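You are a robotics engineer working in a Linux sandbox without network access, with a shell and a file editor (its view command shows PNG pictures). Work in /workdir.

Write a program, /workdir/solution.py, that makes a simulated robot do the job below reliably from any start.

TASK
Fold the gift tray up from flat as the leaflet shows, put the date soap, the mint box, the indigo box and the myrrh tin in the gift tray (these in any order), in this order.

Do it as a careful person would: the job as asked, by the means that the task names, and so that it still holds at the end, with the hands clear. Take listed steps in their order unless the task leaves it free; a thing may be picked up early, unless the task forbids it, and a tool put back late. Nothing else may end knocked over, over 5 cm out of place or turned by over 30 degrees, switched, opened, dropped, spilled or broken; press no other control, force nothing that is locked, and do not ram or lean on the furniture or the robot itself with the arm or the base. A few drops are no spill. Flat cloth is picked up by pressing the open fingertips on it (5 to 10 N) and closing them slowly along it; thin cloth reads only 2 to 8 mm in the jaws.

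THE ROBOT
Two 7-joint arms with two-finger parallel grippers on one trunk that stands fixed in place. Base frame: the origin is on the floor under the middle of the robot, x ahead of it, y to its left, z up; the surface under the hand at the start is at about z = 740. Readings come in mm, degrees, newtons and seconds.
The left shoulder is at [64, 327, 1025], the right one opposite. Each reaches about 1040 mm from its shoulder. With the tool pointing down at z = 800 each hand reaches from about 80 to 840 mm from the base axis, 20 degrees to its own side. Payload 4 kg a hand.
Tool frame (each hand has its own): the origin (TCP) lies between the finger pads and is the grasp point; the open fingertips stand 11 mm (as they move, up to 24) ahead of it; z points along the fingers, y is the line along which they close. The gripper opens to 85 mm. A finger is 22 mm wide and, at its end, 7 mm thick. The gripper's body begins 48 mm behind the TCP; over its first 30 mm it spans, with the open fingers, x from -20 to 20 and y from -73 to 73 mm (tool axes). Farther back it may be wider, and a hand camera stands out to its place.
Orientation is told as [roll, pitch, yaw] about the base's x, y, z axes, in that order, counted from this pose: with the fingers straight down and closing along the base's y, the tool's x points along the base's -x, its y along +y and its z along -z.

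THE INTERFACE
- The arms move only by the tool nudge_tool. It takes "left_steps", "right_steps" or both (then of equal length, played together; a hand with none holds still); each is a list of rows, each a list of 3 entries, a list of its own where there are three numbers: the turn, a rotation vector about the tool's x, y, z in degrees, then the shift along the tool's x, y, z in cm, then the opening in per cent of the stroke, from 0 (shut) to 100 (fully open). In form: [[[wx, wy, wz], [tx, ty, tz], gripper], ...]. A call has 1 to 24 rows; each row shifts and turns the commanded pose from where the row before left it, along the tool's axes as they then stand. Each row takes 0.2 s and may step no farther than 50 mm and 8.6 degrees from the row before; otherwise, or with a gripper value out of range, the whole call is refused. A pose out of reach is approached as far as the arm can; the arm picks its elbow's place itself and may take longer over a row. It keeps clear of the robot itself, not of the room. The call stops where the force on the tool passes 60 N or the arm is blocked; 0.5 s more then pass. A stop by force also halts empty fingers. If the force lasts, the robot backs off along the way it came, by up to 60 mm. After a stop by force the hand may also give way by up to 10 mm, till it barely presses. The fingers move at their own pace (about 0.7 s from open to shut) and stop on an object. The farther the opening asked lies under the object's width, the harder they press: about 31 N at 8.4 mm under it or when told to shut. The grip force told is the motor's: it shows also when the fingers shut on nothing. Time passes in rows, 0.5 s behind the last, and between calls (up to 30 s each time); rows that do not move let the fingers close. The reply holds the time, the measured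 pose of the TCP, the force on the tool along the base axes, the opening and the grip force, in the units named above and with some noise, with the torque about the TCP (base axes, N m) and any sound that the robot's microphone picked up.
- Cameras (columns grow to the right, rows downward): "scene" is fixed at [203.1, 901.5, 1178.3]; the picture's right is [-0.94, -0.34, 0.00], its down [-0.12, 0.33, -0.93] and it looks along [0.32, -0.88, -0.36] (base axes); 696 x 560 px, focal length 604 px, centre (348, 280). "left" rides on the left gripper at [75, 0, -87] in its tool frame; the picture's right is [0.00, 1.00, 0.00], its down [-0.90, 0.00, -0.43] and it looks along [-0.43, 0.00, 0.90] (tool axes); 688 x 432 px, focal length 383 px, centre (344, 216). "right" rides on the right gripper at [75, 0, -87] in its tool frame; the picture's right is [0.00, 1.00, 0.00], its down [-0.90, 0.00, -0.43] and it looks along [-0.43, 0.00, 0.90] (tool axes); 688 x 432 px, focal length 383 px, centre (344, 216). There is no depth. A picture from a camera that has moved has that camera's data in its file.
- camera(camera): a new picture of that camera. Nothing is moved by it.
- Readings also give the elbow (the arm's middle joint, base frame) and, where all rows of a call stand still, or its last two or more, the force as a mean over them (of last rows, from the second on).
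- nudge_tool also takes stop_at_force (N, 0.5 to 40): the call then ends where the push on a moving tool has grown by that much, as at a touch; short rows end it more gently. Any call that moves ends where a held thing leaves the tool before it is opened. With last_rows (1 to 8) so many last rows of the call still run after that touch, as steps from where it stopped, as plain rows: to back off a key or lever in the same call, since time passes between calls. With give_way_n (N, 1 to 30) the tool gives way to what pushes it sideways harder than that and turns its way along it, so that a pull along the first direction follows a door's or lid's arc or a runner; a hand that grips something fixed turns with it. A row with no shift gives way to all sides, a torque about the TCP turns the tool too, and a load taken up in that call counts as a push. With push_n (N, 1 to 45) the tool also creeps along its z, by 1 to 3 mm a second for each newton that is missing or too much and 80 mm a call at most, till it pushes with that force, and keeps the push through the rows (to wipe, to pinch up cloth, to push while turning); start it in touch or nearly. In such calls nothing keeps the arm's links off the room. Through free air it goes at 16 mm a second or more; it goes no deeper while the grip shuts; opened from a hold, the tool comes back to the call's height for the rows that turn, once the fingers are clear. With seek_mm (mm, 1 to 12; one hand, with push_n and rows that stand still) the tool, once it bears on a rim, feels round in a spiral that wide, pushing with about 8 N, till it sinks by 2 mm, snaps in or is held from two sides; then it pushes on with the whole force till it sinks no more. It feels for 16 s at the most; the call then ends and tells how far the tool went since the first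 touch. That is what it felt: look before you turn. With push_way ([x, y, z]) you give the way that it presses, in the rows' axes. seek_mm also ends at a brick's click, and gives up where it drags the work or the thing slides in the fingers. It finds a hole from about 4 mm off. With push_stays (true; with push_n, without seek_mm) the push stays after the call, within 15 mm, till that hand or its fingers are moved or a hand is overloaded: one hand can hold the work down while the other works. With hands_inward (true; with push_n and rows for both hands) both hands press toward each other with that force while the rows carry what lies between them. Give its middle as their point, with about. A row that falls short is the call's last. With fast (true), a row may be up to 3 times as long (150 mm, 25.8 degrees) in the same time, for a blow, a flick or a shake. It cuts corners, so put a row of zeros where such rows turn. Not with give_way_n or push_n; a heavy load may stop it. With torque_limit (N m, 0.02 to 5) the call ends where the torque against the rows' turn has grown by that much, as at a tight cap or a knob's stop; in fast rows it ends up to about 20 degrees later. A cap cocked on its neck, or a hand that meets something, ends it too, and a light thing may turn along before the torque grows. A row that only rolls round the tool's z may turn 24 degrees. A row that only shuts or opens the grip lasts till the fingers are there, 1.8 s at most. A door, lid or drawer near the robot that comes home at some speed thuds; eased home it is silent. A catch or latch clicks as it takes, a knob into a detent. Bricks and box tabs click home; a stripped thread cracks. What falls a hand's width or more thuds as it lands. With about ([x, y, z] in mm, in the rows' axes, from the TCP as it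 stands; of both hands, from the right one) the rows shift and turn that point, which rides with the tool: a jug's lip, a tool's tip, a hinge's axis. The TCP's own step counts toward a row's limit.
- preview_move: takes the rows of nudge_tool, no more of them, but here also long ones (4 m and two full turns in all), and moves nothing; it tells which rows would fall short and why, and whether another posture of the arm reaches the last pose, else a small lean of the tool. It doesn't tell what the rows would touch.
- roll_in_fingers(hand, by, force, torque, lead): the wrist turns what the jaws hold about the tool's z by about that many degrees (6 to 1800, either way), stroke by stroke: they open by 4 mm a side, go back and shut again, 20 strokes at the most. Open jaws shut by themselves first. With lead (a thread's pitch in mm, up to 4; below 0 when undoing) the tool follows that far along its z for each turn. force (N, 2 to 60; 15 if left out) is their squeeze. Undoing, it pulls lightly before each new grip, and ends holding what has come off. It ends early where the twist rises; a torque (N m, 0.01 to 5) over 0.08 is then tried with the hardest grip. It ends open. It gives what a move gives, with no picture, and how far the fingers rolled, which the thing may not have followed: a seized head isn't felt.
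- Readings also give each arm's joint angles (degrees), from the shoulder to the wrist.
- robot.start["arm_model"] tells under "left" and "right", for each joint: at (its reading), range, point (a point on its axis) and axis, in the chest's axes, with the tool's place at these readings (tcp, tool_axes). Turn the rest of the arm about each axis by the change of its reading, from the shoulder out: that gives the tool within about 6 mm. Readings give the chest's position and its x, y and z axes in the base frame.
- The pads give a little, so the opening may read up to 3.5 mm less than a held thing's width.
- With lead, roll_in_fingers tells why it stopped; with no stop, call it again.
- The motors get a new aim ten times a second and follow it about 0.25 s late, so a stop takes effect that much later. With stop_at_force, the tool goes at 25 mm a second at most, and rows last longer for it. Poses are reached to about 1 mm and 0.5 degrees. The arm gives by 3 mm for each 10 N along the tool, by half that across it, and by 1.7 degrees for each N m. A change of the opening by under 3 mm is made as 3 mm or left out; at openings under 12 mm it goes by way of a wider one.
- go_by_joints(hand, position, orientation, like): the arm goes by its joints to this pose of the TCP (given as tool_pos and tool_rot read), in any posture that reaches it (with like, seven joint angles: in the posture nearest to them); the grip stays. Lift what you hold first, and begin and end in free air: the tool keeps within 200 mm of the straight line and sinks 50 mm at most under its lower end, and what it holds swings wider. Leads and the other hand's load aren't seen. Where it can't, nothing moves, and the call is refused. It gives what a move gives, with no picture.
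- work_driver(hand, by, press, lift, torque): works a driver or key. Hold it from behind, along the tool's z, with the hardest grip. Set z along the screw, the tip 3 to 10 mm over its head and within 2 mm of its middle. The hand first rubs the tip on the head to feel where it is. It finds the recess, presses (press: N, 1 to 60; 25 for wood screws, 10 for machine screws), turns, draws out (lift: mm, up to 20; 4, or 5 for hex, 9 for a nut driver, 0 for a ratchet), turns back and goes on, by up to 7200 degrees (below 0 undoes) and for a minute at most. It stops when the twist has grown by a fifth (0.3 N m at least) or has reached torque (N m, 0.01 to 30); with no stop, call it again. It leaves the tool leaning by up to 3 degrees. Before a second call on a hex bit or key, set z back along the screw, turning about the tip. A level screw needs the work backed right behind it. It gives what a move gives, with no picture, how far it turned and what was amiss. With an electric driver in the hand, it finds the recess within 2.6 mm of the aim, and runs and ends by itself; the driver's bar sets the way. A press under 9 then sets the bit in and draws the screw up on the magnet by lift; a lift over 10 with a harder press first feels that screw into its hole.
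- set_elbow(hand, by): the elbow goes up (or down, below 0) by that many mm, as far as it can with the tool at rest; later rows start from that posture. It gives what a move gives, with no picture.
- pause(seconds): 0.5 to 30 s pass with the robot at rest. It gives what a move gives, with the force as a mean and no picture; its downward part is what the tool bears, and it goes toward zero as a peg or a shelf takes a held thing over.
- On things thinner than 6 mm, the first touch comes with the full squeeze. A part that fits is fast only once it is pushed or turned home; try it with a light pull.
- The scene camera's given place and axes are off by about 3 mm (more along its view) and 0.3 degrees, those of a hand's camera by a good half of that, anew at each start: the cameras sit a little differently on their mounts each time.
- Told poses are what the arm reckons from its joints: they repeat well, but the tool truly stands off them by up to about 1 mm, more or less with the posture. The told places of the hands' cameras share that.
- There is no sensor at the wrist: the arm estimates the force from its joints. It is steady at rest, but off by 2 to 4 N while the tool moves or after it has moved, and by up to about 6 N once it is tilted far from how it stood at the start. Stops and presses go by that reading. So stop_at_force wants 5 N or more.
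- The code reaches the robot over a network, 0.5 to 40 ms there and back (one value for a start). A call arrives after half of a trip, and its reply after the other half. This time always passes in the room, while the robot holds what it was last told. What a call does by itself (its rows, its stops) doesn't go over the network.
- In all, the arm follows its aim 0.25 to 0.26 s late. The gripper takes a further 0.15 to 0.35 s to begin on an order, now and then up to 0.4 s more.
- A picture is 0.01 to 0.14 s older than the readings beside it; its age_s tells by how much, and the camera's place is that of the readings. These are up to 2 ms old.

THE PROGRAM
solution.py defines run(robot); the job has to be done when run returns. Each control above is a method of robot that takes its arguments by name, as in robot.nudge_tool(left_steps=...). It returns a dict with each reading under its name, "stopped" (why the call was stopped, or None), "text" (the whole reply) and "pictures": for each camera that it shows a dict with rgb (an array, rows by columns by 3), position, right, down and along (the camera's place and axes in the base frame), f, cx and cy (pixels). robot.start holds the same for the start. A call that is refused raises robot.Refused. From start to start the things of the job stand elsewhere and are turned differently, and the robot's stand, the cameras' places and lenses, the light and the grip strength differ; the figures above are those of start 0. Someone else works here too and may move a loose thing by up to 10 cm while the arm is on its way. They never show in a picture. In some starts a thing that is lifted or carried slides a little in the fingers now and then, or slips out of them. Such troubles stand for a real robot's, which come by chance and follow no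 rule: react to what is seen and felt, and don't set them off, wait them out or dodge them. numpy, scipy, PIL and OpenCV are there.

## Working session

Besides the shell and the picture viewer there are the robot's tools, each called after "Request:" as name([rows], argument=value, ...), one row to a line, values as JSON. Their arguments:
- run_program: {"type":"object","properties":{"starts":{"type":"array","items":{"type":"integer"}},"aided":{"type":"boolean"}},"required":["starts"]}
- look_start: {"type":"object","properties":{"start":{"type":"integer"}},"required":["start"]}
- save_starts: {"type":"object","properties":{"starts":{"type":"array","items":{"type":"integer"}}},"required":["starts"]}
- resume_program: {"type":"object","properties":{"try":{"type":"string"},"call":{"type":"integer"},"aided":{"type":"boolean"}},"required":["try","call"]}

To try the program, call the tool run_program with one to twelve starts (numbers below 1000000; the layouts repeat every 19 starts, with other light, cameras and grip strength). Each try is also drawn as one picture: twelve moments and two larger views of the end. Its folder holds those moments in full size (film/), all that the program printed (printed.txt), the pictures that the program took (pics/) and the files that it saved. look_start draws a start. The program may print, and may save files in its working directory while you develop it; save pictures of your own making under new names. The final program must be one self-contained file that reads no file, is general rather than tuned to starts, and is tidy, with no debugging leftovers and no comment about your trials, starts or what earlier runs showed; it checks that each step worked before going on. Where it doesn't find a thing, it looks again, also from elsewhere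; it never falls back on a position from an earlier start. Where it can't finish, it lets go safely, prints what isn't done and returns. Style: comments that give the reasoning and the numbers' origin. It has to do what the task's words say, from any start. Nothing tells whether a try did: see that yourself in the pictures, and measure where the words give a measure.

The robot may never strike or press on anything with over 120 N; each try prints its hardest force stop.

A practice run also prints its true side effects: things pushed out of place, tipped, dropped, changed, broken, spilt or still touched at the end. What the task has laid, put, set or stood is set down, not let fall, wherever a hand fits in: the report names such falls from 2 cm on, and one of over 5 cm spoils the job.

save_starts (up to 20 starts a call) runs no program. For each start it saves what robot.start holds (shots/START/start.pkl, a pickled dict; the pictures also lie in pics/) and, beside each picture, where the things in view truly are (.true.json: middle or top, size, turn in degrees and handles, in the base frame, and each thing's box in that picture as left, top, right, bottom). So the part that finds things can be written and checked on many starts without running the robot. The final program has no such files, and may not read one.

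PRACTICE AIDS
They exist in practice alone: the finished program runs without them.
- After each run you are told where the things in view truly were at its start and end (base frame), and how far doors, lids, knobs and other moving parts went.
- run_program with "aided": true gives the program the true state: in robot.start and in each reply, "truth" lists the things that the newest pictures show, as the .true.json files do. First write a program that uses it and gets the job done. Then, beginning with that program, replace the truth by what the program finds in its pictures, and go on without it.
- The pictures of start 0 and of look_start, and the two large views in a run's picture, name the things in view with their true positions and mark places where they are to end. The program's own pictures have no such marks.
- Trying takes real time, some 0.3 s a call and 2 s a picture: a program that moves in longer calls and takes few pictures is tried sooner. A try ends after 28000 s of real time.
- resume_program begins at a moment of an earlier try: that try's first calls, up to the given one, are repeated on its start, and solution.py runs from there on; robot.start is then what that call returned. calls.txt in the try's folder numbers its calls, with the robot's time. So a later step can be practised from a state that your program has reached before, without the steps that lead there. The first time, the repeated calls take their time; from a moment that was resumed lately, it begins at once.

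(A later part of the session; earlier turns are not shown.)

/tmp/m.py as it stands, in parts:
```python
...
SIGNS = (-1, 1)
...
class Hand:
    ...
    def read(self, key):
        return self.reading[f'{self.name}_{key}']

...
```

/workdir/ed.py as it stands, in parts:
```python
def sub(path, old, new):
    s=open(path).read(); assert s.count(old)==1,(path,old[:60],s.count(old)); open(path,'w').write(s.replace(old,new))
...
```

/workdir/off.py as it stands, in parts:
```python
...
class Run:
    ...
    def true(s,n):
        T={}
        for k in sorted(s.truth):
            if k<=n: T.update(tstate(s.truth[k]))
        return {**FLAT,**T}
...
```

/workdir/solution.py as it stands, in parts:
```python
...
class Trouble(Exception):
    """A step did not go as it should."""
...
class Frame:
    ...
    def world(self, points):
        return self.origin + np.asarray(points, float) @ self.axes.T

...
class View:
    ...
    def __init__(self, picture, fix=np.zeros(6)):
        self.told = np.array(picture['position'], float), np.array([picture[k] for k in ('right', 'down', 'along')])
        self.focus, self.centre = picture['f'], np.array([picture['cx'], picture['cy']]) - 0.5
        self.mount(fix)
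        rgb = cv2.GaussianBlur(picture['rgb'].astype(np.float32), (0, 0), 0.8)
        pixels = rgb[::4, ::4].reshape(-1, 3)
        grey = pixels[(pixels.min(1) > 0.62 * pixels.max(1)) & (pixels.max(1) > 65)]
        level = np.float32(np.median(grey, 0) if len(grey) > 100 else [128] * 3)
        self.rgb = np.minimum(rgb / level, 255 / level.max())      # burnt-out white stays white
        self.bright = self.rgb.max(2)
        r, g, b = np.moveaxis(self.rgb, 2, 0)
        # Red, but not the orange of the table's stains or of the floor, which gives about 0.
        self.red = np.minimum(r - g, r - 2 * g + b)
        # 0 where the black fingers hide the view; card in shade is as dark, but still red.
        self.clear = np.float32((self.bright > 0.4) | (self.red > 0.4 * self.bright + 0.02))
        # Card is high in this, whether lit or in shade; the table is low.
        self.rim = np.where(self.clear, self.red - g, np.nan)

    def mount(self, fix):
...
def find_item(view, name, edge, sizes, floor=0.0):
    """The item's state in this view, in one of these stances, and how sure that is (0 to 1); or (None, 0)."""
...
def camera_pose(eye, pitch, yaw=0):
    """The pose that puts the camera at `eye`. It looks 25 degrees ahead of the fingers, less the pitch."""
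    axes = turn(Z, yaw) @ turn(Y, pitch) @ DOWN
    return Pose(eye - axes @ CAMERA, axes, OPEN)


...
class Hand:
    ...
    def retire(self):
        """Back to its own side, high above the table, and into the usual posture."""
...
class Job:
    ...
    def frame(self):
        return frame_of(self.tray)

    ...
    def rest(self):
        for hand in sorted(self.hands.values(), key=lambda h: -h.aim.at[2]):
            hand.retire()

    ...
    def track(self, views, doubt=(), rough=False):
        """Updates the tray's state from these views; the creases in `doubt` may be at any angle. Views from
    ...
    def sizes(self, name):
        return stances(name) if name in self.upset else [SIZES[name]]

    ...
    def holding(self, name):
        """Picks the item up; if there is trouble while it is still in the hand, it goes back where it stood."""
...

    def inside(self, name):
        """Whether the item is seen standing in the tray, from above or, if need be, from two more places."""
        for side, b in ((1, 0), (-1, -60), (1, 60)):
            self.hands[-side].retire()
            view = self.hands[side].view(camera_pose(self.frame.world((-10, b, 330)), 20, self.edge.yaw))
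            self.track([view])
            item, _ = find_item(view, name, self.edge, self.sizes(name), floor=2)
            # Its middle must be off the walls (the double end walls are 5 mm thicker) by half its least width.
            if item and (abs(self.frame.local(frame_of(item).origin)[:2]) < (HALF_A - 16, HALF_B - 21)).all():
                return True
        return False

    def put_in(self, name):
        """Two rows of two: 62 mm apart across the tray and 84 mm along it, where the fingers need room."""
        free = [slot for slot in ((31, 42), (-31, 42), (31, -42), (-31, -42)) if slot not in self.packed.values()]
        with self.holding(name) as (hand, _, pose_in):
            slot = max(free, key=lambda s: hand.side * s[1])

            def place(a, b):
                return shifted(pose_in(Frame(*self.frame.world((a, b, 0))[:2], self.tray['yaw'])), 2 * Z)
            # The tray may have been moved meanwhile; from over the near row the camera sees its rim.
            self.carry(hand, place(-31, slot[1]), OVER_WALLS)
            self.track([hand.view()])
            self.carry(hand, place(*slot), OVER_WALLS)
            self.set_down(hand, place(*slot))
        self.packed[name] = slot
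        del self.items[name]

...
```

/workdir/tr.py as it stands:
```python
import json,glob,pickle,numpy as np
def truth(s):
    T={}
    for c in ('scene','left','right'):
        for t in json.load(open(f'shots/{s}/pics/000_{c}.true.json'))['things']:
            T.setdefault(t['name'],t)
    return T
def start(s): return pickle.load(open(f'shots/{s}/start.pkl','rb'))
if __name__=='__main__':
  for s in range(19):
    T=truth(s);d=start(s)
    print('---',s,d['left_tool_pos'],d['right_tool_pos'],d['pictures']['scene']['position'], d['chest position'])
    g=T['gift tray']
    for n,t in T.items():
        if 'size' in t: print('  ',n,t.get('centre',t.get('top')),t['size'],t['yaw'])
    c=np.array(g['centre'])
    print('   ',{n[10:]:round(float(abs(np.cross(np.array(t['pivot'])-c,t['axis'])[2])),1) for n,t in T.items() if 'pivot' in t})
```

```bash
cd /workdir && cat src/d_fold.py
```

```text
# ---------------------------------------------------------------- poses of the fingers

def lifting(side, angle, lean, hinge, length=WALL - 1):
    """Where a fingertip is as it turns card about a long crease, 55 mm right of the tray's middle. The card's
    edge rests on the leaning finger, 15 mm from its tip; once the card is the steeper, the tip pushes its face."""
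    along, outer = side * cos(angle) * X + sin(angle) * Z, side * sin(angle) * X - cos(angle) * Z
    foot = np.array([hinge, -55, 1]) + outer
    if angle < 90 - lean:
        return foot + length * along - 15 * turn(Y, side * lean)[:, 2]
    return foot + min(42, length - 15 + (angle - 90 + lean) / 5) * along


def under_rim(tray, side, angle, out=0.0):
    """One finger of the open hand under the edge that juts over the table, with the card turned about the crease
    of that side's wall. With its pad to the edge, it takes only 9 mm of the gap between table and robot."""
    tip = lifting(-1, angle, 20, side * HALF_A, (1 + side) * HALF_A + WALL - 1) - out * X
    return fingertip(tray, tip, turn(Y, -20) @ turn(Z, -90) @ DOWN, OPEN, (0, -OPEN / 2))


def behind_wall(tray, side, angle, out=0.0):
    """Shut fingers behind a long wall that already stands up a little; their lower corner keeps 2 mm off the table."""
    tip = lifting(side, angle, 12, side * HALF_A) + side * out * X
    tip[2] = max(tip[2], 2 + 22 * sin(12))
    return fingertip(tray, tip, turn(Y, side * np.interp(angle, [100, 140], [12, 0])) @ DOWN, offset=(11 * side, 0))


def behind_ear(tray, side, end, angle):
    """Shut fingers (22 by 15 mm) against the outer face of an ear at `angle`, 38 mm from its crease."""
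    along, outer = -side * sin(angle) * X + end * cos(angle) * Y, side * cos(angle) * X + end * sin(angle) * Y
    tip = [side * HALF_A, end * 103, 24] + 38 * along + (1 + 11 * abs(outer[0]) + 7.5 * abs(outer[1])) * outer
    return fingertip(tray, tip, turn(X, -end * np.interp(angle, [60, 120], [0, 10])) @ DOWN)


def tipping(tray, end, angle, opening=0.0):
    """The grip on the far long wall, 45 mm from one end, with the tray tipped about that end's crease."""
    tip, crease = turn(X, -end * angle), np.array([0, end * HALF_B, 0])
    return fingertip(tray, crease + tip @ [HALF_A, -end * 45, 18], tip @ turn(Z, end * 90) @ DOWN, opening)


def on_flap(outer, top, slope, length, off=1.0):
    """A point of an end flap in side view: (inward from the floor's crease, height). The outer wall stands
    at `outer`, the top strip is folded by `top`, the inner wall slopes by `slope` from flat; the point
    lies `length` along the inner wall and `off` to its outer side."""
    def way(angle):
        return np.array([-cos(angle), sin(angle)])
    return [0, 1] + OUTER * way(outer) + TOP * way(outer + top) + length * way(slope) + off * way(slope - 90)


def at_end(tray, end, point, tilt, opening, beyond):
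    """Fingers that close along the tray, tilted outward, at a point in that side view. The point lies
    `beyond` mm inward of the inner pad's face: -opening is the outer pad's face."""
    return fingertip(tray, (0, end * (HALF_B - point[0]), point[1]), turn(X, -end * tilt) @ DOWN, opening,
                     (0, -end * (opening / 2 + beyond)))


def span_of(item, yaw):
    """The item's width between the jaws of a hand at this yaw."""
    return item['size'][1 if abs(wrap(yaw - item['yaw'])) < 45 else 0]


def grasp_pose(item, frame, lean, opening):
    """Pads 22 mm down the item's sides, with their tips 10 to 16 mm over the table; a lean is about the
    closing line."""
    axes = turn(Y, lean) @ DOWN
    tips = np.clip(item['size'][2] - 22, 10, 16)
    return fingertip(frame, (tips + 10) * Z + 10 * axes[:, 2], axes, opening)


# ---------------------------------------------------------------- the job

class Job:
    def __init__(self, robot):
        self.robot, self.hands = robot, {1: Hand(robot, 'left'), -1: Hand(robot, 'right')}
        self.tray, self.edge, self.bare, self.items, self.packed = None, None, None, {}, {}
        self.overbend = 150.0      # bent this far, a crease springs back to about 90 degrees
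        self.upset = set()         # the items that had a mishap, and may no longer stand upright
        self.doubt = []            # the creases that a step, if it breaks off, may leave at any angle

    def note(self, *what):
        pass

    @property
    def frame(self):
        return frame_of(self.tray)

    # ------------------------------------------------------------ looking

    def rest(self):
        for hand in sorted(self.hands.values(), key=lambda h: -h.aim.at[2]):
            hand.retire()

    def vantages(self):
        """Pairs of views of the whole table, from one place after another."""
        self.rest()
        yield [hand.view() for hand in self.hands.values()]
        for x, y, height, pitch in ((450, 280, 520, 0), (380, 460, 480, 16), (400, 150, 480, 5), (560, 380, 440, 0)):
            views = []
            for hand in self.hands.values():
                views.append(hand.view(camera_pose(np.array([x, hand.side * y, TABLE + height]), pitch)))
                hand.retire()
            yield views

    def track(self, views, doubt=(), rough=False):
        """Updates the tray's state from these views; the creases in `doubt` may be at any angle. Views from
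        afar are `rough`, good to 10 mm: they only count if they show that something has changed."""
        def fit(state):
            for key in doubt:       # only the ears ever get bent backward, as the long walls go over
                state = {**state, key: scan_crease(views, state, key, range(-30 if key[0] == 'ear' else 0, 135, 5))}
            # A long wall springs back to 93 degrees at most; a steeper guess would hide it over the floor for good.
            state = {**state, **{('wall', side): min(state['wall', side], 93) for side in SIGNS}}
            # Untouched creases are flat and locked ones square; the others may have crept a little.
            spread = {key: 12 if key[0] == 'ear' else 3 for key in FLAT if state[key] not in (0, 90)}
            spread.update(dict.fromkeys(doubt, 8), x=10, y=10, yaw=5)
            return fit_outline([(v, v.rim) for v in views], tray_faces, state, spread, 0.4)
        state, share, error = fit(self.tray)
        if share < 0.85:
            moved = search_tray(views, self.tray, 128, self.tray['yaw'] + np.arange(-44, 45, 4))
            state, share, error = max((state, share, error), fit(moved), key=lambda result: result[1])
        self.note('track', state, share, error)
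        if share < 0.55 or max(error['x'], error['y']) > 3:
            raise Trouble('the tray is not to be seen')
        shift = np.hypot(state['x'] - self.tray['x'], state['y'] - self.tray['y'])
        if not rough or doubt or shift > 10 or abs(state['yaw'] - self.tray['yaw']) > 3:
            self.tray = state

    def look(self, hand, doubt=()):
        """A close look at the half of the tray on this hand's side, clear of the other hand."""
        view = hand.view(camera_pose(self.frame.world((-40, hand.side * 150, 260)), 16, self.edge.yaw))
        self.track([view], doubt)
        return view

    def sizes(self, name):
        return stances(name) if name in self.upset else [SIZES[name]]

    def survey(self):
        """Finds the tray and every item that is not packed yet, and at first the table's edge."""
        seen, found, located, first = [], {}, False, self.bare is None
        wanted = [name for name in SIZES if name not in self.packed]
        for views in self.vantages():
            seen += views
            self.edge = self.edge or find_edge(seen)
            if not self.edge:
                continue
            for name in wanted:
                results = [find_item(view, name, self.edge, self.sizes(name)) for view in views]
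                found[name] = max(found.get(name, (None, 0)), *results, key=lambda result: result[1])
            if first and len(seen) < 4:
                continue        # the first look around needs the far half of the table too
            if first and not located:       # anywhere within the arms' reach, at any turn
                self.tray = search_tray(seen, dict(FLAT, x=500, y=0, yaw=0), 320, range(-90, 90, 4))
            with suppress(Trouble):
                if not located:
                    self.track(seen, self.doubt, rough=not first)
                located = True
            if located and all(found[name][1] > 0.85 for name in wanted):
                break
        if first and located:
            self.bare = bare_table(seen)
        self.items.update({name: state for name, (state, _) in found.items() if state})
        self.note('survey', found)
        missing = [name for name in wanted if not found.get(name, [None])[0]] + ['tray'] * (not located)
        if missing:
            raise Trouble(f'cannot find the {", ".join(missing)}')

    def calibrate(self):
        """The cameras sit some mm off on their mounts. Seen with the hand turned three ways, the flat blank can
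        only agree with itself if that error is taken out; these views also place the table's edge finely."""
        def faces(state, view):
            view.mount(np.array([state[key] for key in mount], float))
            return tray_faces(state, view)
        mount, squarely = dict(enumerate((3, 3, 4, 0.3, 0.3, 0.3))), []
        for hand in self.hands.values():
            views = []
            for yaw, b in ((0, 150), (80, 40), (160, 0)):
                facing = self.tray['yaw'] + hand.side * yaw
                eye = self.frame.world((0, hand.side * b, 260)) - 40 * turn(Z, facing)[:, 0]
                views.append(hand.view(camera_pose(eye, 16, facing)))
            hand.retire()
            state, share, _ = fit_outline([(v, v.rim) for v in views], faces, {**self.tray, **dict.fromkeys(mount, 0)},
                                          {**mount, 'x': 10, 'y': 10, 'yaw': 5}, 0.4, (16, 12, 7, 4, 3, 4), spacing=20)
            if share < 0.7:
                raise Trouble('the views of the blank do not agree')
            hand.fix = np.array([state[key] for key in mount], float)
            self.tray = {key: state[key] for key in self.tray}
            squarely.append(views[0])
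        self.edge = find_edge(squarely) or self.edge
        self.note('calibrated', self.tray, share)

    # ------------------------------------------------------------ sliding the card

    def overhang(self):
        """How far the near wall should jut over the table's edge: 14 mm, less where the gap to the robot's
        plate is so narrow that the finger, 9 mm as it leans, needs its share."""
        return np.clip((self.edge.world((0, -55, 0))[0] - PLATE - 9) / 2, 9, 14)

    def edge_site(self):
        return Frame(*self.edge.world((HALF_A + WALL - self.overhang(), 0, 0))[:2], self.edge.yaw)

    def inner_site(self):
        """For the ends the hands lean outward; nearer than x = 390 the wrists would come too near the shoulders."""
        site = self.edge_site()
        return Frame(*site.world((max(390 - site.origin[0], 0), 0, 0))[:2], site.yaw)

    def slide_way(self, goal):
        """Frames from where the blank lies to the goal. A blank that must turn first comes toward the robot, as
        far as the edge allows, so that its corners do not swing into the leaflet behind it."""
        start, end, way = self.edge.local(self.frame.origin), self.edge.local(goal.origin), [self.frame]
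        skew = wrap(self.tray['yaw'] - goal.yaw)
        outline = np.vstack(tray_panels(dict(self.tray, x=0, y=0, yaw=0)))
        for t in np.linspace(1, 0, int(abs(skew) / 6) + 2) if abs(skew) > 6 else [0]:
            extent = (outline @ turn(Z, skew * t)[0]).max() - outline[:, 0].max()
            a = min(end[0] + extent, max(start[0], end[0]))
            way.append(Frame(*self.edge.world((a, end[1] + (start[1] - end[1]) * t, 0))[:2], goal.yaw + skew * t))
        return way

    def slide(self, goal, within):
        """Drags the card under two fingertips till the middle of its near wall's right half is `within` mm.

        A panel bears on its corners, and the floor's lie too far apart for two fingers to turn it. So the flat
        blank is taken by the end wall that has the longer way, and turns about the other one. It lags behind
        the fingers, by about a sixth of a turn: hence 25 degrees at a time, and a look after each."""
        self.make_room(goal)
        rim = (-HALF_A - WALL, -55, 0)
        for _ in range(10):
            a, b, _ = goal.local(self.frame.world(rim)) - rim
            if abs(a) < within and abs(b) < 25 and abs(wrap(self.tray['yaw'] - goal.yaw)) < within + 1:
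                return
            way = [frame for frame in self.slide_way(goal) if abs(frame.yaw - self.tray['yaw']) < 28]
            flat = self.tray['wall', -1] < 25
            for end in sorted(SIGNS, key=lambda e: -abs(way[0].local(way[-1].world((0, 132 * e, 0)))[0])):
                hand, b = self.hands[end], 132 * end * flat
                poses = [fingertip(f, (0, b, 0), turn(Z, 90 * end * flat + (f.yaw - way[0].yaw) / 8) @ DOWN, OPEN)
                         for f in way]
                if hand.reaches(*poses):
                    break
            last = poses[-1].at - poses[-2].at
            poses[-1] = shifted(poses[-1], 2.5 * last / max(np.linalg.norm(last), 1))      # the arm gives by that much
            self.hands[-end].retire()
            hand.press(way[0], 0, b, turn(Z, 90 * end * flat) @ DOWN, force=18)
            hand.follow([shifted(p, (hand.aim.at[2] - p.at[2]) * Z) for p in poses[1:]], 12, 3, push_n=18)
            hand.rise()
            self.tray.update(x=way[-1].origin[0], y=way[-1].origin[1], yaw=way[-1].yaw)
            self.look(hand)
        raise Trouble('the card does not slide to its place')

    def hold(self, end, a=0, **how):
        """One hand holds the floor down while the hand at `end` looks at the tray: pressing shifts it a little."""
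        worker, holder = self.hands[end], self.hands[-end]
        before = self.frame
        holder.press(before, a, -end * 43, **how)
        self.look(worker)
        if np.linalg.norm(before.origin - self.frame.origin) > 15:
            raise Trouble('the tray has moved')
        return worker, holder

    # ------------------------------------------------------------ folding

    def start_wall(self, side):
        """A fingertip cannot get under card that lies on the table, only under the edge that juts out. So one hand
        holds the panel beyond the wall's crease down, and the other lifts the rest of the blank by that edge.
        The crease keeps a third or more of the bend, which leaves room for the fingers under the wall."""
        def finger(angle, out=0.0):
            return under_rim(self.frame, side, angle, out)
        # Where the holder presses (clear of the crease and of the lifting hand), the bend, and what stays of it.
        held, bend, kept = (88, 60, 20.0) if side > 0 else (28, 90, 44.0)
        if self.tray['wall', side] > kept / 2:
            return
        self.slide(self.edge_site(), 2 if self.overhang() < 13 else 4)
        self.hands[-1].retire()
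        worker, holder = self.hold(-1, held, axes=turn(Y, 20) @ DOWN, force=15)      # the hands lean apart
        rim = self.frame.world((-HALF_A - WALL, -55, 0))
        room = rim[0] - PLATE - 9          # what the finger leaves of the gap
        self.note('rim', -self.edge.local(rim)[0], room)
        if self.edge.local(rim)[0] > -6.5 or room < 3:
            raise Trouble('the near wall does not jut out as it should')
        self.doubt = [('wall', side)]
        beside = finger(0, min(room / 2, 8))
        worker.travel(shifted(beside, -90 * beside.axes[:, 2]))
        worker.feel([beside], 12, step=20)
        worker.follow([finger(0)], 6)
        self.note('under')
        worker.follow(arc(finger, 0, bend, 4))
        self.note('lifted')
        worker.follow(arc(finger, bend, kept - 2, 5) + [finger(kept - 2, 30)])
        worker.rise()
        holder.rise()
        self.tray['wall', side] = kept
        self.look(worker, self.doubt)
        if self.tray['wall', side] <= kept / 2:
            raise Trouble('a long wall stays flat')

    def fold_wall(self, side):
        """Card springs back, so the wall is bent far beyond upright and kept there; it must stay within a few
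        degrees of upright, or the end flaps will not pass the ears."""
        def finger(angle, out=0.0):
            return behind_wall(self.frame, side, angle, out)
        if self.tray['wall', side] > 87:
            return
        if side < 0:        # the far wall has had its start while the near one still jutted out
            self.start_wall(side)
        worker, holder = self.hold(-1, -28 * side)
        self.doubt = [('wall', side)]
        for _ in range(4):
            start = max(self.tray['wall', side] - 15, 0)
            worker.come_down(finger(start, 12), 100)
            worker.follow([finger(start)], 6)
            worker.follow(arc(finger, start, self.overbend))
            worker.wait(8)
            worker.follow(arc(finger, self.overbend, 60, 8))
            worker.rise()
            self.tray.update({('wall', side): 88.0, ('ear', side, -1): -12.0, ('ear', side, 1): -12.0})
            self.look(worker, self.doubt)
            rest = self.tray['wall', side]
            if rest > 87:
                holder.rise()
                return
            if rest < 45:
                break
            self.overbend = min(self.overbend + 91 - rest, 164)
        raise Trouble(f'a long wall stays at {rest:.0f} degrees')

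    def fold_ears(self, end):
        """Swings both ears of one end inward, again well beyond their place."""
        sides = [side for side in SIGNS if self.tray['ear', side, end] < 60]
        if not sides:
            return
        self.slide(self.inner_site(), 12)
        worker, holder = self.hold(end)
        self.doubt = [('ear', side, end) for side in sides]
        for side in sides:
            def finger(angle):
                return behind_ear(self.frame, side, end, angle)
            worker.come_down(finger(-58))
            worker.follow(arc(finger, -58, 150, 10))
            worker.wait(5)
            worker.follow(arc(finger, 150, 55, 10))
            worker.rise()
            self.tray['ear', side, end] = 85.0
        self.look(worker, self.doubt)
        holder.rise()
        if min(self.tray['ear', side, end] for side in sides) < 60:
            raise Trouble('an ear still stands out')

    def start_flap(self, end):
        """Tips the tray onto one end, so that the table bends the flap there; it stays up by some 20 degrees."""
        hand = self.hands[end]
        self.look(hand)
        hand.come_down(tipping(self.frame, end, 0, 38), 75)
        hand.grip(0)
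        if not 0.8 < hand.read('opening') < 5:
            raise Trouble('the wall is not between the fingers')
        hand.follow(arc(lambda t: tipping(self.frame, end, t), 0, 52, 5))
        hand.wait(2)
        hand.follow(arc(lambda t: tipping(self.frame, end, t), 52, 0, 5))
        hand.grip(38)
        hand.rise()
        self.tray['outer', end] = 20.0
        self.look(hand, [('outer', end)])
        if self.tray['outer', end] < 12:
            raise Trouble('the end flap stays flat')

    def break_flap(self, hand, end):
        """Stands the flap up between the fingers, pinches it just below its top strip and bends it there:
        pushed further out, it would only give at the floor, where the lever is longest."""
        def fork(angle, tilt, opening, depth, out=0):
            point = on_flap(angle, 0, angle, 48.3) + depth * np.array([sin(tilt), -cos(tilt)]) - [out, 0]
            return at_end(self.frame, end, point, tilt, opening, -opening)

        def pinched(outer, top, opening=0):
            point = on_flap(outer, top, outer + top, -5.7, 0)
            return at_end(self.frame, end, point, 90 - outer - top, opening, -opening / 2)
        start = min(self.tray['outer', end], 30)
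        hand.come_down(fork(start, 30, 34, 20, out=42), 70)
        hand.feel([fork(*p) for p in ((start, 30, 34, 20), (35, 25, 34, 22), (50, 20, 34, 24), (65, 12, 30, 26),
                                      (78, 6, 24, 28), (88, 2, 18, 28), (89, 0, 18, 40), (89, 0, 18, 54))]
                  + [pinched(89, 0, 10)])
        hand.grip(0)
        self.note('pinched', hand.read('opening'))
        if not 0.8 < hand.read('opening') < 5:
            raise Trouble('the end flap is not between the fingers')
        hand.feel([pinched(*p) for p in ((75, 15), (60, 30), (45, 45), (30, 62), (18, 80), (12, 88))], 25)
        hand.wait(6)
        hand.feel([pinched(20, 70), pinched(26, 55)])
        hand.grip(26)
        hand.sync()
        hand.travel(shifted(hand.aim, -70 * hand.aim.axes[:, 2]))
        hand.rise(160)
        self.tray.update({('outer', end): 25.0, ('top', end): 47.0})
        self.look(hand, [('top', end)])
        if self.tray['top', end] + self.tray['inner', end] < 30:
            raise Trouble('the end flap does not bend at its top')

    def roll_flap(self, hand, end):
        """The inner finger's back leads the inner wall over and down, while the outer finger brings the outer
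        wall up; the last of it is the same finger's pad, as the fingers straddle the double wall."""
        def fork(outer, slope, tilt, opening, out=0):
            point = on_flap(outer, min(slope - outer - 5, 90), slope, 38) - [out, 0]
            return at_end(self.frame, end, point, tilt, opening, 7 if slope + tilt < 180 else 0)
        hand.come_down(fork(26, 75, 30, 46, out=25), 70)
        hand.feel([fork(*p) for p in ((26, 75, 30, 46), (42, 100, 30, 46), (55, 122, 32, 46), (66, 140, 35, 46),
                                      (78, 156, 35, 47), (88, 170, 33, 47))])
        hand.feel([fork(90, *p) for p in ((185, 22, 46), (200, 12, 42), (215, 4, 37), (230, 0, 31), (245, 0, 23))], 25)
        self.note('rolled')

    def lock_flap(self, hand, end):
        """Squeezes the double wall till its tabs stand over the slots, then presses its top till they click.

        On their way the tabs jam on the floor, unless the pads draw the inner wall upward as they close. Then
        the pads ease off a little at a time, so that the tabs drop into the slots before the wall can swing back."""
        def astride(opening, height):
            return at_end(self.frame, end, (-1.5, height), 0, opening, -opening)
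        hand.clicks = 0
        for _ in range(5):
            for opening, height in ((20, 14), (16, 14), (13, 15), (11, 17), (9, 19), (6, 21), (0, 23),
                                    (10, 17), (0, 17)):
                hand.follow([astride(opening, height)])
                self.note('squeeze', opening, hand.read('opening'))
            shut = hand.read('opening') < 8.5        # two walls with an ear between them read 6.5 mm
            for opening in (10, 25):
                hand.follow([astride(opening, 15)])
            if not shut:
                continue
            hand.rise(100)
            hand.travel(at_end(self.frame, end, (2.5, 62), 0, 0, 0))
            hand.follow([at_end(self.frame, end, (2.5, 46), 0, 0, 0)], 3, stop_at_force=10)
            hand.wait(1)
            self.note('pressed', hand.clicks)
            hand.rise(100)
            if hand.clicks >= 2:
                return
            hand.come_down(astride(40, 14), 60)
        raise Trouble('the tabs do not click')

    def close_end(self, end):
        if self.tray['inner', end] > 75 and self.tray['outer', end] > 80:
            return
        self.slide(self.inner_site(), 12)
        self.doubt = [('outer', end), ('top', end)]
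        if self.tray['outer', end] < 12:
            self.start_flap(end)
        worker, holder = self.hold(end, opening=42)      # wider, its knuckles would bear on the other end's wall
        if self.tray['top', end] + self.tray['inner', end] < 30:
            self.break_flap(worker, end)
        self.roll_flap(worker, end)
        self.lock_flap(worker, end)
        holder.rise()
        self.tray.update({(part, end): 90.0 for part in ('outer', 'top', 'inner')})
        self.tray.update({('ear', side, end): 90.0 for side in SIGNS})
        self.look(worker, [('outer', end)])
        if self.tray['outer', end] <= 80:
            raise Trouble('the end has sprung open')
        self.tray['outer', end] = 90.0
```

```bash
cd /workdir && cat ed.py && cat build.sh && cat src/a_base.py src/c_hand.py
```

```text
def sub(path, old, new):
    s=open(path).read(); assert s.count(old)==1,(path,old[:60],s.count(old)); open(path,'w').write(s.replace(old,new))
A='/workdir/src/a_base.py'; B='/workdir/src/b_vision.py'; C='/workdir/src/c_hand.py'; D='/workdir/src/d_fold.py'; E='/workdir/src/e_pack.py'
#!/bin/bash
cd /workdir
if [ $# = 0 ]; then cat src/[a-e]_*.py | grep -v 'self\.note(' | python -c "import sys; print(sys.stdin.read().replace('    def note(self, *what):\n        pass\n\n',''),end='')" > solution.py
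else cat src/[a-e]_*.py > solution.py; fi
for f in "$@"; do cat src/$f.py >> solution.py; done
python -m py_compile solution.py
"""Folds the gift tray up from its flat blank and packs the four gifts into it.

The blank has a floor, two long walls with an ear at each end, and two end flaps (outer wall, top strip, inner
wall with two tabs). As the leaflet shows, the long walls go up, the ears swing in, and each flap rolls over its
ears till its tabs click into the floor. One hand holds the floor down while the other one folds.

All places come from the hand cameras: the outline of a model is fitted to the edges in their pictures.
Units are mm, degrees, newtons and seconds.
"""
from collections import namedtuple
from contextlib import contextmanager, suppress

import cv2
import numpy as np
from scipy.ndimage import map_coordinates
from scipy.spatial.transform import Rotation

TABLE = 740.0                        # height of the table top (task text)
PLATE = 165.0                        # x where the plate that carries the arms ends, level with the table
X, Y, Z = np.eye(3)
DOWN = np.diag([-1.0, 1.0, -1.0])    # tool axes with the fingers straight down


class Trouble(Exception):
    """A step did not go as it should."""


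def sin(degrees):
    return np.sin(np.radians(degrees))


def cos(degrees):
    return np.cos(np.radians(degrees))


def turn(axis, degrees):
    return Rotation.from_rotvec(axis * degrees, degrees=True).as_matrix()


def wrap(degrees, period=180):
    return (degrees + period / 2) % period - period / 2


class Frame:
    """Axes that lie on the table: a (about ahead), b (about to the left) and the height."""

    def __init__(self, x, y, yaw):
        self.origin, self.yaw, self.axes = np.array([x, y, TABLE]), yaw, turn(Z, yaw)

    def world(self, points):
        return self.origin + np.asarray(points, float) @ self.axes.T

    def local(self, points):
        return (np.asarray(points, float) - self.origin) @ self.axes


# ---------------------------------------------------------------- moving

Pose = namedtuple('Pose', 'at axes opening')     # of the TCP; the opening in mm
OPEN = 85.0
CAMERA = np.array([75.0, 0, -87])                # in the tool frame (task text)
POSTURE = [-10, 30, -45, 83, 21, 76, 144]        # elbow up and outward; the arms' angles mirror each other


def tip_ahead(opening):
    """How far the fingertips stand ahead of the TCP: they swing on 57 mm links, from 24 mm to 11 mm."""
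    return np.sqrt(57 ** 2 - (opening / 2 - 6) ** 2) - 32.8


def fingertip(frame, tip, axes=DOWN, opening=0.0, offset=(0, 0)):
    """The pose that puts the point `offset` (tool x, y) of the fingertips' plane at `tip` of the frame."""
    axes = frame.axes @ axes
    return Pose(frame.world(tip) - axes @ [*offset, tip_ahead(opening)], axes, opening)


def camera_pose(eye, pitch, yaw=0):
    """The pose that puts the camera at `eye`. It looks 25 degrees ahead of the fingers, less the pitch."""
    axes = turn(Z, yaw) @ turn(Y, pitch) @ DOWN
    return Pose(eye - axes @ CAMERA, axes, OPEN)


def shifted(pose, shift):
    return pose._replace(at=pose.at + shift)


def arc(pose_at, start, stop, step=6):
    return [pose_at(t) for t in np.linspace(start, stop, int(abs(stop - start) / step) + 2)]


class Hand:
    def __init__(self, robot, name):
        self.robot, self.name, self.side = robot, name, 1 if name == 'left' else -1
        self.reading, self.fix, self.clicks, self.carrying = robot.start, np.zeros(6), 0, False
        self.shoulder = np.add(robot.start['chest position'], robot.start['arm_model'][name]['point'][1])
        self.aim = self.measured(OPEN)
        self.rest = camera_pose(np.array([330, self.side * 300, TABLE + 520]), 16)

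    def read(self, key):
        return self.reading[f'{self.name}_{key}']

    def measured(self, opening):
        axes = Rotation.from_euler('xyz', self.read('tool_rot'), degrees=True).as_matrix() @ DOWN
        return Pose(np.array(self.read('tool_pos'), float), axes, opening)

    def sync(self):
        self.aim = self.measured(self.aim.opening)

    def take(self, reply):
        self.reading = reply
        self.clicks += sum(line.count('click') for line in reply['text'].splitlines() if 'heard' in line)
        return reply['stopped']

    def rows(self, way):
        """The steps from the present aim through these poses, as the robot's controls take them."""
        return {f'{self.name}_steps': [[Rotation.from_matrix(a.axes.T @ b.axes).as_rotvec(degrees=True).tolist(),
                                        (a.axes.T @ (b.at - a.at) / 10).tolist(), float(b.opening / OPEN * 100)]
                                       for a, b in zip([self.aim, *way], way)]}

    def reaches(self, *way):
        """The wrist lies 310 mm behind the TCP and can be 243 to 735 mm from the shoulder (arm model); keep 20
        in hand. Whether the joints' ranges allow the way, the robot tells itself."""
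        return (all(263 < np.linalg.norm(p.at - 310 * p.axes[:, 2] - self.shoulder) < 715 for p in way)
                and 'fall short' not in self.robot.preview_move(**self.rows(way))['text'])

    def follow(self, way, step=45, twist=8, **options):
        """Moves through the poses in rows of at most `step` mm and `twist` degrees; returns why it stopped."""
        todo = []
        for a, b in zip([self.aim] + way, way):
            spin = Rotation.from_matrix(a.axes.T @ b.axes).as_rotvec(degrees=True)
            count = int(max(np.linalg.norm(b.at - a.at) / step, np.linalg.norm(spin) / twist, 1e-9) - 1e-9) + 1
            todo += [Pose(a.at + (b.at - a.at) * t, a.axes @ turn(spin, t), b.opening)
                     for t in np.arange(1, count + 1) / count]
        while todo:
            part, todo = todo[:24], todo[24:]
            why = self.take(self.robot.nudge_tool(**self.rows(part), **options))
            self.aim = part[-1]
            if why or 'push_n' in options:
                self.sync()
            if why and 'left the tool' in why and not self.carrying:
                # Coming off the card reads like a lost load; go on from the nearest row.
                nearest = np.argmin([np.linalg.norm(p.at - self.aim.at) for p in part])
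                return self.follow(part[min(nearest + 1, len(part) - 1):] + todo, step, twist, **options)
            if why:
                return why
        return None

    def travel(self, pose, step=45):
        """Through free air. After a push the arm's aim lies deeper than it reads, so it may take two goes."""
        for _ in range(3):
            self.sync()
            why = self.follow([pose], step)
            if why:
                raise Trouble(f'the {self.name} hand was stopped: {why}')
            self.sync()
            if np.linalg.norm(self.aim.at - pose.at) < 4 and np.trace(self.aim.axes.T @ pose.axes) > 2.997:
                return
        raise Trouble(f'the {self.name} hand does not reach {pose.at.round()}')

    def feel(self, way, force=20, step=10):
        """A slow move near things that should meet little resistance."""
        if self.follow(way, step, 5, stop_at_force=force):
            raise Trouble(f'the {self.name} hand met something at {self.aim.at.round()}')

    def come_down(self, pose, height=90):
        self.travel(shifted(pose, height * Z))
        self.feel([pose], 12, step=20)

    def grip(self, opening):
        self.follow([self.aim._replace(opening=opening)])

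    def rise(self, height=130, step=45):
        self.sync()
        self.travel(shifted(self.aim, max(TABLE + height - self.aim.at[2], 0) * Z), step)

    def wait(self, seconds):
        self.take(self.robot.pause(seconds=seconds))

    def holds(self):
        """Fingers that have lost their load close on to the opening that was asked."""
        return self.read('opening') > self.aim.opening + 1.5 and self.read('grip_force') > 5

    def let_go(self):
        """After trouble: lowers what it still carries, opens a grip, and backs out along the fingers."""
        self.wait(0.5)
        self.sync()
        if self.carrying and self.holds():
            self.follow([shifted(self.aim, (TABLE + 25 - self.aim.at[2]) * Z)], 10, stop_at_force=6)
        self.carrying = False
        if self.holds():
            self.grip(min(self.read('opening') + 20, OPEN))
        if self.aim.at[2] < TABLE + 125:
            self.follow([shifted(self.aim, -70 * self.aim.axes[:, 2])], 10, stop_at_force=35)

    def retire(self):
        """Back to its own side, high above the table, and into the usual posture."""
        self.sync()
        if np.linalg.norm(self.aim.at - self.rest.at) < 5:
            return
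        if self.aim.at[2] < TABLE + 125:
            self.rise()
        self.follow([self.rest])
        try:
            self.take(self.robot.go_by_joints(
                hand=self.name, position=self.rest.at.tolist(), like=POSTURE,
                orientation=Rotation.from_matrix(self.rest.axes @ DOWN).as_euler('xyz', degrees=True).tolist()))
        except self.robot.Refused:
            pass        # the posture that it has will do
        self.sync()

    def press(self, frame, a, b, axes=DOWN, force=20, opening=OPEN):
        """Sets both fingertips on the card and leaves them pressing. Two points keep it from turning."""
        def tips(height):
            return fingertip(frame, (a, b, height), axes, opening)
        self.travel(tips(110))
        self.feel([tips(14)], 12, step=20)
        if not self.follow([tips(-5)], 5, stop_at_force=6):
            raise Trouble('the card is not under the fingers')
        self.follow([self.aim] * 4, push_n=force, push_stays=True, push_way=(-self.aim.axes[2]).tolist())

    def view(self, pose=None):
        if pose:
            self.travel(pose)
        return View(self.robot.camera(camera=self.name)['pictures'][self.name], self.fix)
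```

```bash
cd /workdir && cat reg.py; cat /tmp/regsum.py; ls runs | tail -12
```

```text
# regression of the tray fit on recorded aided pictures: closing kernel k, start offset dx
exec(open('/workdir/off.py').read())
res={}
for name in sys.argv[1:]:
    R=Run(name); ns=sorted(R.files); log=open(R.dir+'/log.txt').read()
    tr=[int(m) for m in re.findall(r'^\[(\d+) \d+s\] track',log,re.M)]; cal=int(re.search(r'\[(\d+) \d+s\] calibrated',log)[1])
    for n in [n for n in tr if n>cal and n in R.files]:
        use=[n-1,n] if n-1 in R.files else [n]; views=[R.view(m) for m in use]; T=R.true(n)
        G={k:(v if isinstance(k,str) else 0.0 if abs(v)<1 else v) for k,v in T.items()}
        for e in SIGNS:
            if T['inner',e]>75 and T['outer',e]>80: G.update({k:90.0 for k in FLAT if k[0]=='wall' or k[-1]==e})
        kind='far' if len(use)>1 else 'hand' if views[0].eye[2]<TABLE+230 else 'look'
        for k in (1,5,9):
            for v in views:
                ink=np.where(v.clear,v.red-v.rgb[...,1],-1).astype(np.float32)
                v.rim=np.where(v.clear,cv2.morphologyEx(ink,cv2.MORPH_CLOSE,np.ones((k,k))),np.nan)
            for dx in (0,12,-12):
                J=Job.__new__(Job); J.tray={**G,'x':G['x']+dx}; q=[]; J.note=lambda t,s,sh,e:q.append(sh)
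                try: J.track(views); e=np.hypot(J.tray['x']-T['x'],J.tray['y']-T['y']); w=max(abs(J.tray['wall',s]-T['wall',s]) for s in SIGNS)
                except Trouble: e=w=np.nan
                res.setdefault((kind,dx,k),[]).append((e,w,q[0]))
pickle.dump(res,open(f'/tmp/reg_{sys.argv[1]}.pkl','wb'))
import pickle,glob,numpy as np
res={}
for f in glob.glob('/tmp/reg_*.pkl'):
    for k,v in pickle.load(open(f,'rb')).items(): res.setdefault(k,[]).extend(v)
for k in sorted(res):
    e,w,q=np.array(res[k]).T; print(k,len(e),f'err med {np.nanmedian(e):.1f} p95 {np.nanpercentile(e,95):.1f} max {np.nanmax(e):.1f} >5:{(e>5).sum()} lost {np.isnan(e).sum()} wall p95 {np.nanpercentile(w,95):.1f} q p5 {np.percentile(q,5):.2f}')
055_start87
055_start90
056_start84
056_start85
056_start86
056_start88
056_start89
056_start91
056_start92
056_start93
056_start94
057_start94
```

```bash
cd /workdir && python - <<'EOF'
from ed import *
sub(B,'''        # Card is high in this, whether lit or in shade; the table is low.
        self.rim = np.where(self.clear, self.red - g, np.nan)
''','''        # Card is high in this, whether lit or in shade; the table is low. The card's cut edges are pale lines
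        # of up to 4 pixels: they are closed over, so that a wall's top is not taken for the outline.
        rim = cv2.morphologyEx(np.float32(np.where(self.clear, self.red - g, -1)), cv2.MORPH_CLOSE, np.ones((5, 5)))
        self.rim = np.where(self.clear, rim, np.nan)
''')
sub(D,'''            raise Trouble('the end has sprung open')
        self.tray['outer', end] = 90.0
''','''            raise Trouble('the end has sprung open')
        # A locked end holds the ears, and by them the long walls, square.
        self.tray.update(dict.fromkeys([('outer', end), ('wall', -1), ('wall', 1)], 90.0))
''')
sub(E,'''    def inside(self, name):
        """Whether the item is seen standing in the tray, from above or, if need be, from two more places."""
        for side, b in ((1, 0), (-1, -60), (1, 60)):
            self.hands[-side].retire()
            view = self.hands[side].view(camera_pose(self.frame.world((-10, b, 330)), 20, self.edge.yaw))
            self.track([view])
            item, _ = find_item(view, name, self.edge, self.sizes(name), floor=2)
''','''    def look_in(self, side, b):
        """A view down into the tray, which shows all of its rim and so places it best."""
        self.hands[-side].retire()
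        view = self.hands[side].view(camera_pose(self.frame.world((-10, b, 330)), 20, self.edge.yaw))
        self.track([view])
        return view

    def inside(self, name):
        """Whether the item is seen standing in the tray, from above or, if need be, from two more places."""
        for side, b in ((1, 0), (-1, -60), (1, 60)):
            item, _ = find_item(self.look_in(side, b), name, self.edge, self.sizes(name), floor=2)
''')
sub(E,'''        with self.holding(name) as (hand, _, pose_in):
            slot = max(''','''        self.look_in(1, 0)         # later the load hides much of the tray
        self.rest()
        with self.holding(name) as (hand, _, pose_in):
            slot = max(''')
EOF
python mock.py | grep -v '{}' | tail; ./build.sh && wc solution.py && grep -n "note(" solution.py; awk 'length>120' solution.py
```

```text
 1241  8410 64662 solution.py
```

```bash
cd /workdir && cat off.py; ls /tmp/reg_*.pkl; python mock.py | tail -5
```

```text
# offline helpers
import glob,json,pickle,re,sys
from PIL import Image
src=''.join(open(f).read() for f in sorted(glob.glob('/workdir/src/[a-e]_*.py'))); open('/tmp/m.py','w').write(src); exec(compile(src,'/tmp/m.py','exec'))
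np.set_printoptions(suppress=True,precision=1,linewidth=200)
_z=open('/workdir/src/z_debug.py').read(); exec(_z[_z.index('def tstate'):_z.index('def note')])
class Run:
    def __init__(s,name):
        s.dir=glob.glob(f'/workdir/runs/{name}*')[0] if not glob.glob(f'/workdir/runs/{name}') else f'/workdir/runs/{name}'
        calls=[int(l.split()[0]) for l in open(s.dir+'/calls.txt') if 'camera' in l]
        files=sorted((f for f in glob.glob(s.dir+'/pics/*.png') if '/000_' not in f),key=lambda f:int(f.split('/')[-1].split('_')[0]))
        s.files=dict(zip(calls[-len(files):],files)); s.truth,s.saved=pickle.load(open(s.dir+'/truth.pkl','rb'))
    def pic(s,n):
        d=json.load(open(s.files[n][:-3]+'json')); d['rgb']=np.array(Image.open(s.files[n]).convert('RGB')); return d
    def state(s,n): return s.saved[max([k for k in s.saved if k<=n] or [min(s.saved)])]
    def view(s,n): return View(s.pic(n),s.state(n)['fix'][1 if 'left' in s.files[n] else -1])
    def true(s,n):
        T={}
        for k in sorted(s.truth):
            if k<=n: T.update(tstate(s.truth[k]))
        return {**FLAT,**T}
def overlay(pic,view,faces,col=(0,255,255)):
    im=pic['rgb'].copy()
    for f in faces: cv2.polylines(im,[np.round(np.clip(view.project(f),-4e3,4e3)*8).astype(np.int32)],True,col,1,cv2.LINE_AA,3)
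    return im
def mont(ims,cols=2,path='/tmp/a.png',scale=1):
    ims=[np.dstack([i]*3) if i.ndim==2 else i for i in ims]
    while len(ims)%cols: ims.append(ims[0]*0)
    m=np.vstack([np.hstack(ims[i:i+cols]) for i in range(0,len(ims),cols)]).astype(np.uint8)
    Image.fromarray(cv2.resize(m,None,fx=scale,fy=scale,interpolation=cv2.INTER_AREA if scale<1 else cv2.INTER_CUBIC)).save(path)
def calib(R):
    L=open(R.dir+'/log.txt').read()
    n=int(re.search(r'\[(\d+) \d+s\] calibrated',L)[1]); ns=[k for k in R.files if k<=n][-6:]
    views=[(1 if 'left' in R.files[k] else -1,View(R.pic(k))) for k in ns]; sides={id(v):s for s,v in views}
    def faces(state, view):
        view.mount(np.array([state[sides[id(view)], i] for i in range(6)], float)); return tray_faces(state, view)
    spread = {(side, i): error for side in SIGNS for i, error in enumerate((2, 2, 3, 0.2, 0.2, 0.2))}
    st,share,_=fit_outline([(v,v.rim) for _,v in views],faces,{**R.state(n)['tray'],**FLAT,**dict.fromkeys(spread,0)},dict(spread,x=10,y=10,yaw=5),.4,spacing=20)
    fix={s:np.array([st[s,i] for i in range(6)]) for s in SIGNS}
    for k in R.saved:
        if k>=n: R.saved[k]['fix']=fix
    return L
def marks(R,n,st=None):
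    v=R.view(n); im=R.pic(n)['rgb'].copy(); st=st or R.true(n)
    st,q,_=fit_outline([(v,v.rim)],tray_faces,st,dict(x=10,y=10,yaw=5),0.4)
    faces=tray_faces(st,v); w,nn,_=rim_points(faces,v,6); uv=v.project(w@np.vstack(faces)); t,f=find_edges(v,v.rim,uv,nn,3,0.4)
    for p,ok in zip(uv,f): cv2.circle(im,tuple(int(x) for x in np.round(p)),2,(0,255,0) if ok else (0,0,255),-1)
    cv2.putText(im,f'{n} {q:.2f}',(300,420),0,0.7,(255,255,255),2)
    return im
/tmp/reg_053_start18.pkl
/tmp/reg_057_start94.pkl
14 405 650 da29/0 mi14/0 da29/0 mi14/0 in-28/0 my0/0 {}
15 373 605 da51/0 mi-7/0 in-48/0 my0/0 {}
16 393 634 mi-29/0 da6/0 mi-29/0 in-49/0 my0/0 {}
17 394 624 in24/0 da-1/10 mi39/0 in24/0 my0/0 {}
18 396 637 da48/0 in-54/0 da48/0 mi-6/0 in-54/0 my0/0 {}
```

```bash
cd /workdir && cat > /tmp/w.py <<'EOF'
exec(open('/workdir/off.py').read())
import os
for d in sorted(glob.glob('/workdir/runs/0[45]*')):
    if not os.path.exists(d+'/truth.pkl'): continue
    try: R=Run(os.path.basename(d))
    except Exception as e: continue
    out={}
    for n in sorted(R.files):
        T=R.true(n); k=sum(T['inner',e]>75 and T['outer',e]>80 for e in SIGNS)
        if k: out.setdefault(k,[]).extend([T['wall',-1],T['wall',1]])
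    if out: print(os.path.basename(d),{k:(round(min(v),1),round(max(v),1)) for k,v in out.items()})
EOF
python /tmp/w.py 2>&1 | tail -25
```

```text
041_start0 {1: (87.0, 90.2), 2: (89.0, 89.3)}
041_start3 {1: (87.0, 90.4), 2: (88.9, 89.1)}
042_start3 {2: (0.0, 89.2)}
043_start14 {1: (86.9, 90.3), 2: (88.9, 89.3)}
043_start17 {1: (87.0, 90.0), 2: (88.9, 89.5)}
045_start39 {1: (87.0, 90.2), 2: (89.1, 89.5)}
045_start40 {1: (86.9, 90.0), 2: (89.3, 89.6)}
045_start42 {1: (87.1, 90.2), 2: (89.3, 89.4)}
045_start43 {1: (87.0, 90.2), 2: (89.2, 89.3)}
045_start44 {1: (87.1, 90.1), 2: (89.2, 89.3)}
045_start45 {1: (87.0, 90.0), 2: (89.2, 89.3)}
046_start46 {1: (86.9, 90.3), 2: (89.2, 89.3)}
046_start47 {1: (87.0, 90.0), 2: (89.2, 89.4)}
046_start48 {1: (87.0, 89.9), 2: (89.3, 89.7)}
046_start49 {1: (87.0, 90.0), 2: (89.2, 89.3)}
046_start50 {1: (87.0, 89.8), 2: (89.2, 89.3)}
046_start51 {1: (86.9, 90.0), 2: (89.1, 89.3)}
046_start53 {1: (87.0, 90.2), 2: (89.2, 89.3)}
046_start54 {1: (87.1, 90.2), 2: (89.3, 89.3)}
046_start56 {1: (87.0, 89.9), 2: (89.2, 89.3)}
053_start11 {1: (86.9, 90.3), 2: (89.1, 89.7)}
053_start14 {1: (87.1, 90.4), 2: (89.3, 89.7)}
053_start18 {1: (87.1, 90.1), 2: (89.2, 89.3)}
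054_start30 {1: (86.9, 90.1), 2: (89.3, 89.3)}
057_start94 {1: (87.1, 90.0), 2: (89.3, 89.6)}
```

```bash
cd /workdir && python - <<'EOF'
from ed import *
sub(D,'''        # A locked end holds the ears, and by them the long walls, square.
        self.tray.update(dict.fromkeys([('outer', end), ('wall', -1), ('wall', 1)], 90.0))
''','''        self.tray['outer', end] = 90.0
        if self.tray['outer', -end] == 90:        # two locked ends hold the long walls square
            self.tray.update({('wall', side): 90.0 for side in SIGNS})
''')
EOF
python mock.py | grep -v '{}' | tail; ./build.sh && wc solution.py && cp solution.py solution_v3.py && cp -r src src_bak6; diff solution_v2.py solution.py
```

```text
 1242  8414 64701 solution.py
162,163c162,165
<         # Card is high in this, whether lit or in shade; the table is low.
<         self.rim = np.where(self.clear, self.red - g, np.nan)
---
>         # Card is high in this, whether lit or in shade; the table is low. The card's cut edges are pale lines
>         # of up to 4 pixels: they are closed over, so that a wall's top is not taken for the outline.
>         rim = cv2.morphologyEx(np.float32(np.where(self.clear, self.red - g, -1)), cv2.MORPH_CLOSE, np.ones((5, 5)))
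>         self.rim = np.where(self.clear, rim, np.nan)
1002a1005,1006
>         if self.tray['outer', -end] == 90:        # two locked ends hold the long walls square
>             self.tray.update({('wall', side): 90.0 for side in SIGNS})
1156a1161,1167
>     def look_in(self, side, b):
>         """A view down into the tray, which shows all of its rim and so places it best."""
>         self.hands[-side].retire()
>         view = self.hands[side].view(camera_pose(self.frame.world((-10, b, 330)), 20, self.edge.yaw))
>         self.track([view])
>         return view
> 
1160,1163c1171
<             self.hands[-side].retire()
<             view = self.hands[side].view(camera_pose(self.frame.world((-10, b, 330)), 20, self.edge.yaw))
<             self.track([view])
<             item, _ = find_item(view, name, self.edge, self.sizes(name), floor=2)
---
>             item, _ = find_item(self.look_in(side, b), name, self.edge, self.sizes(name), floor=2)
1171a1180,1181
>         self.look_in(1, 0)         # later the load hides much of the tray
>         self.rest()
```

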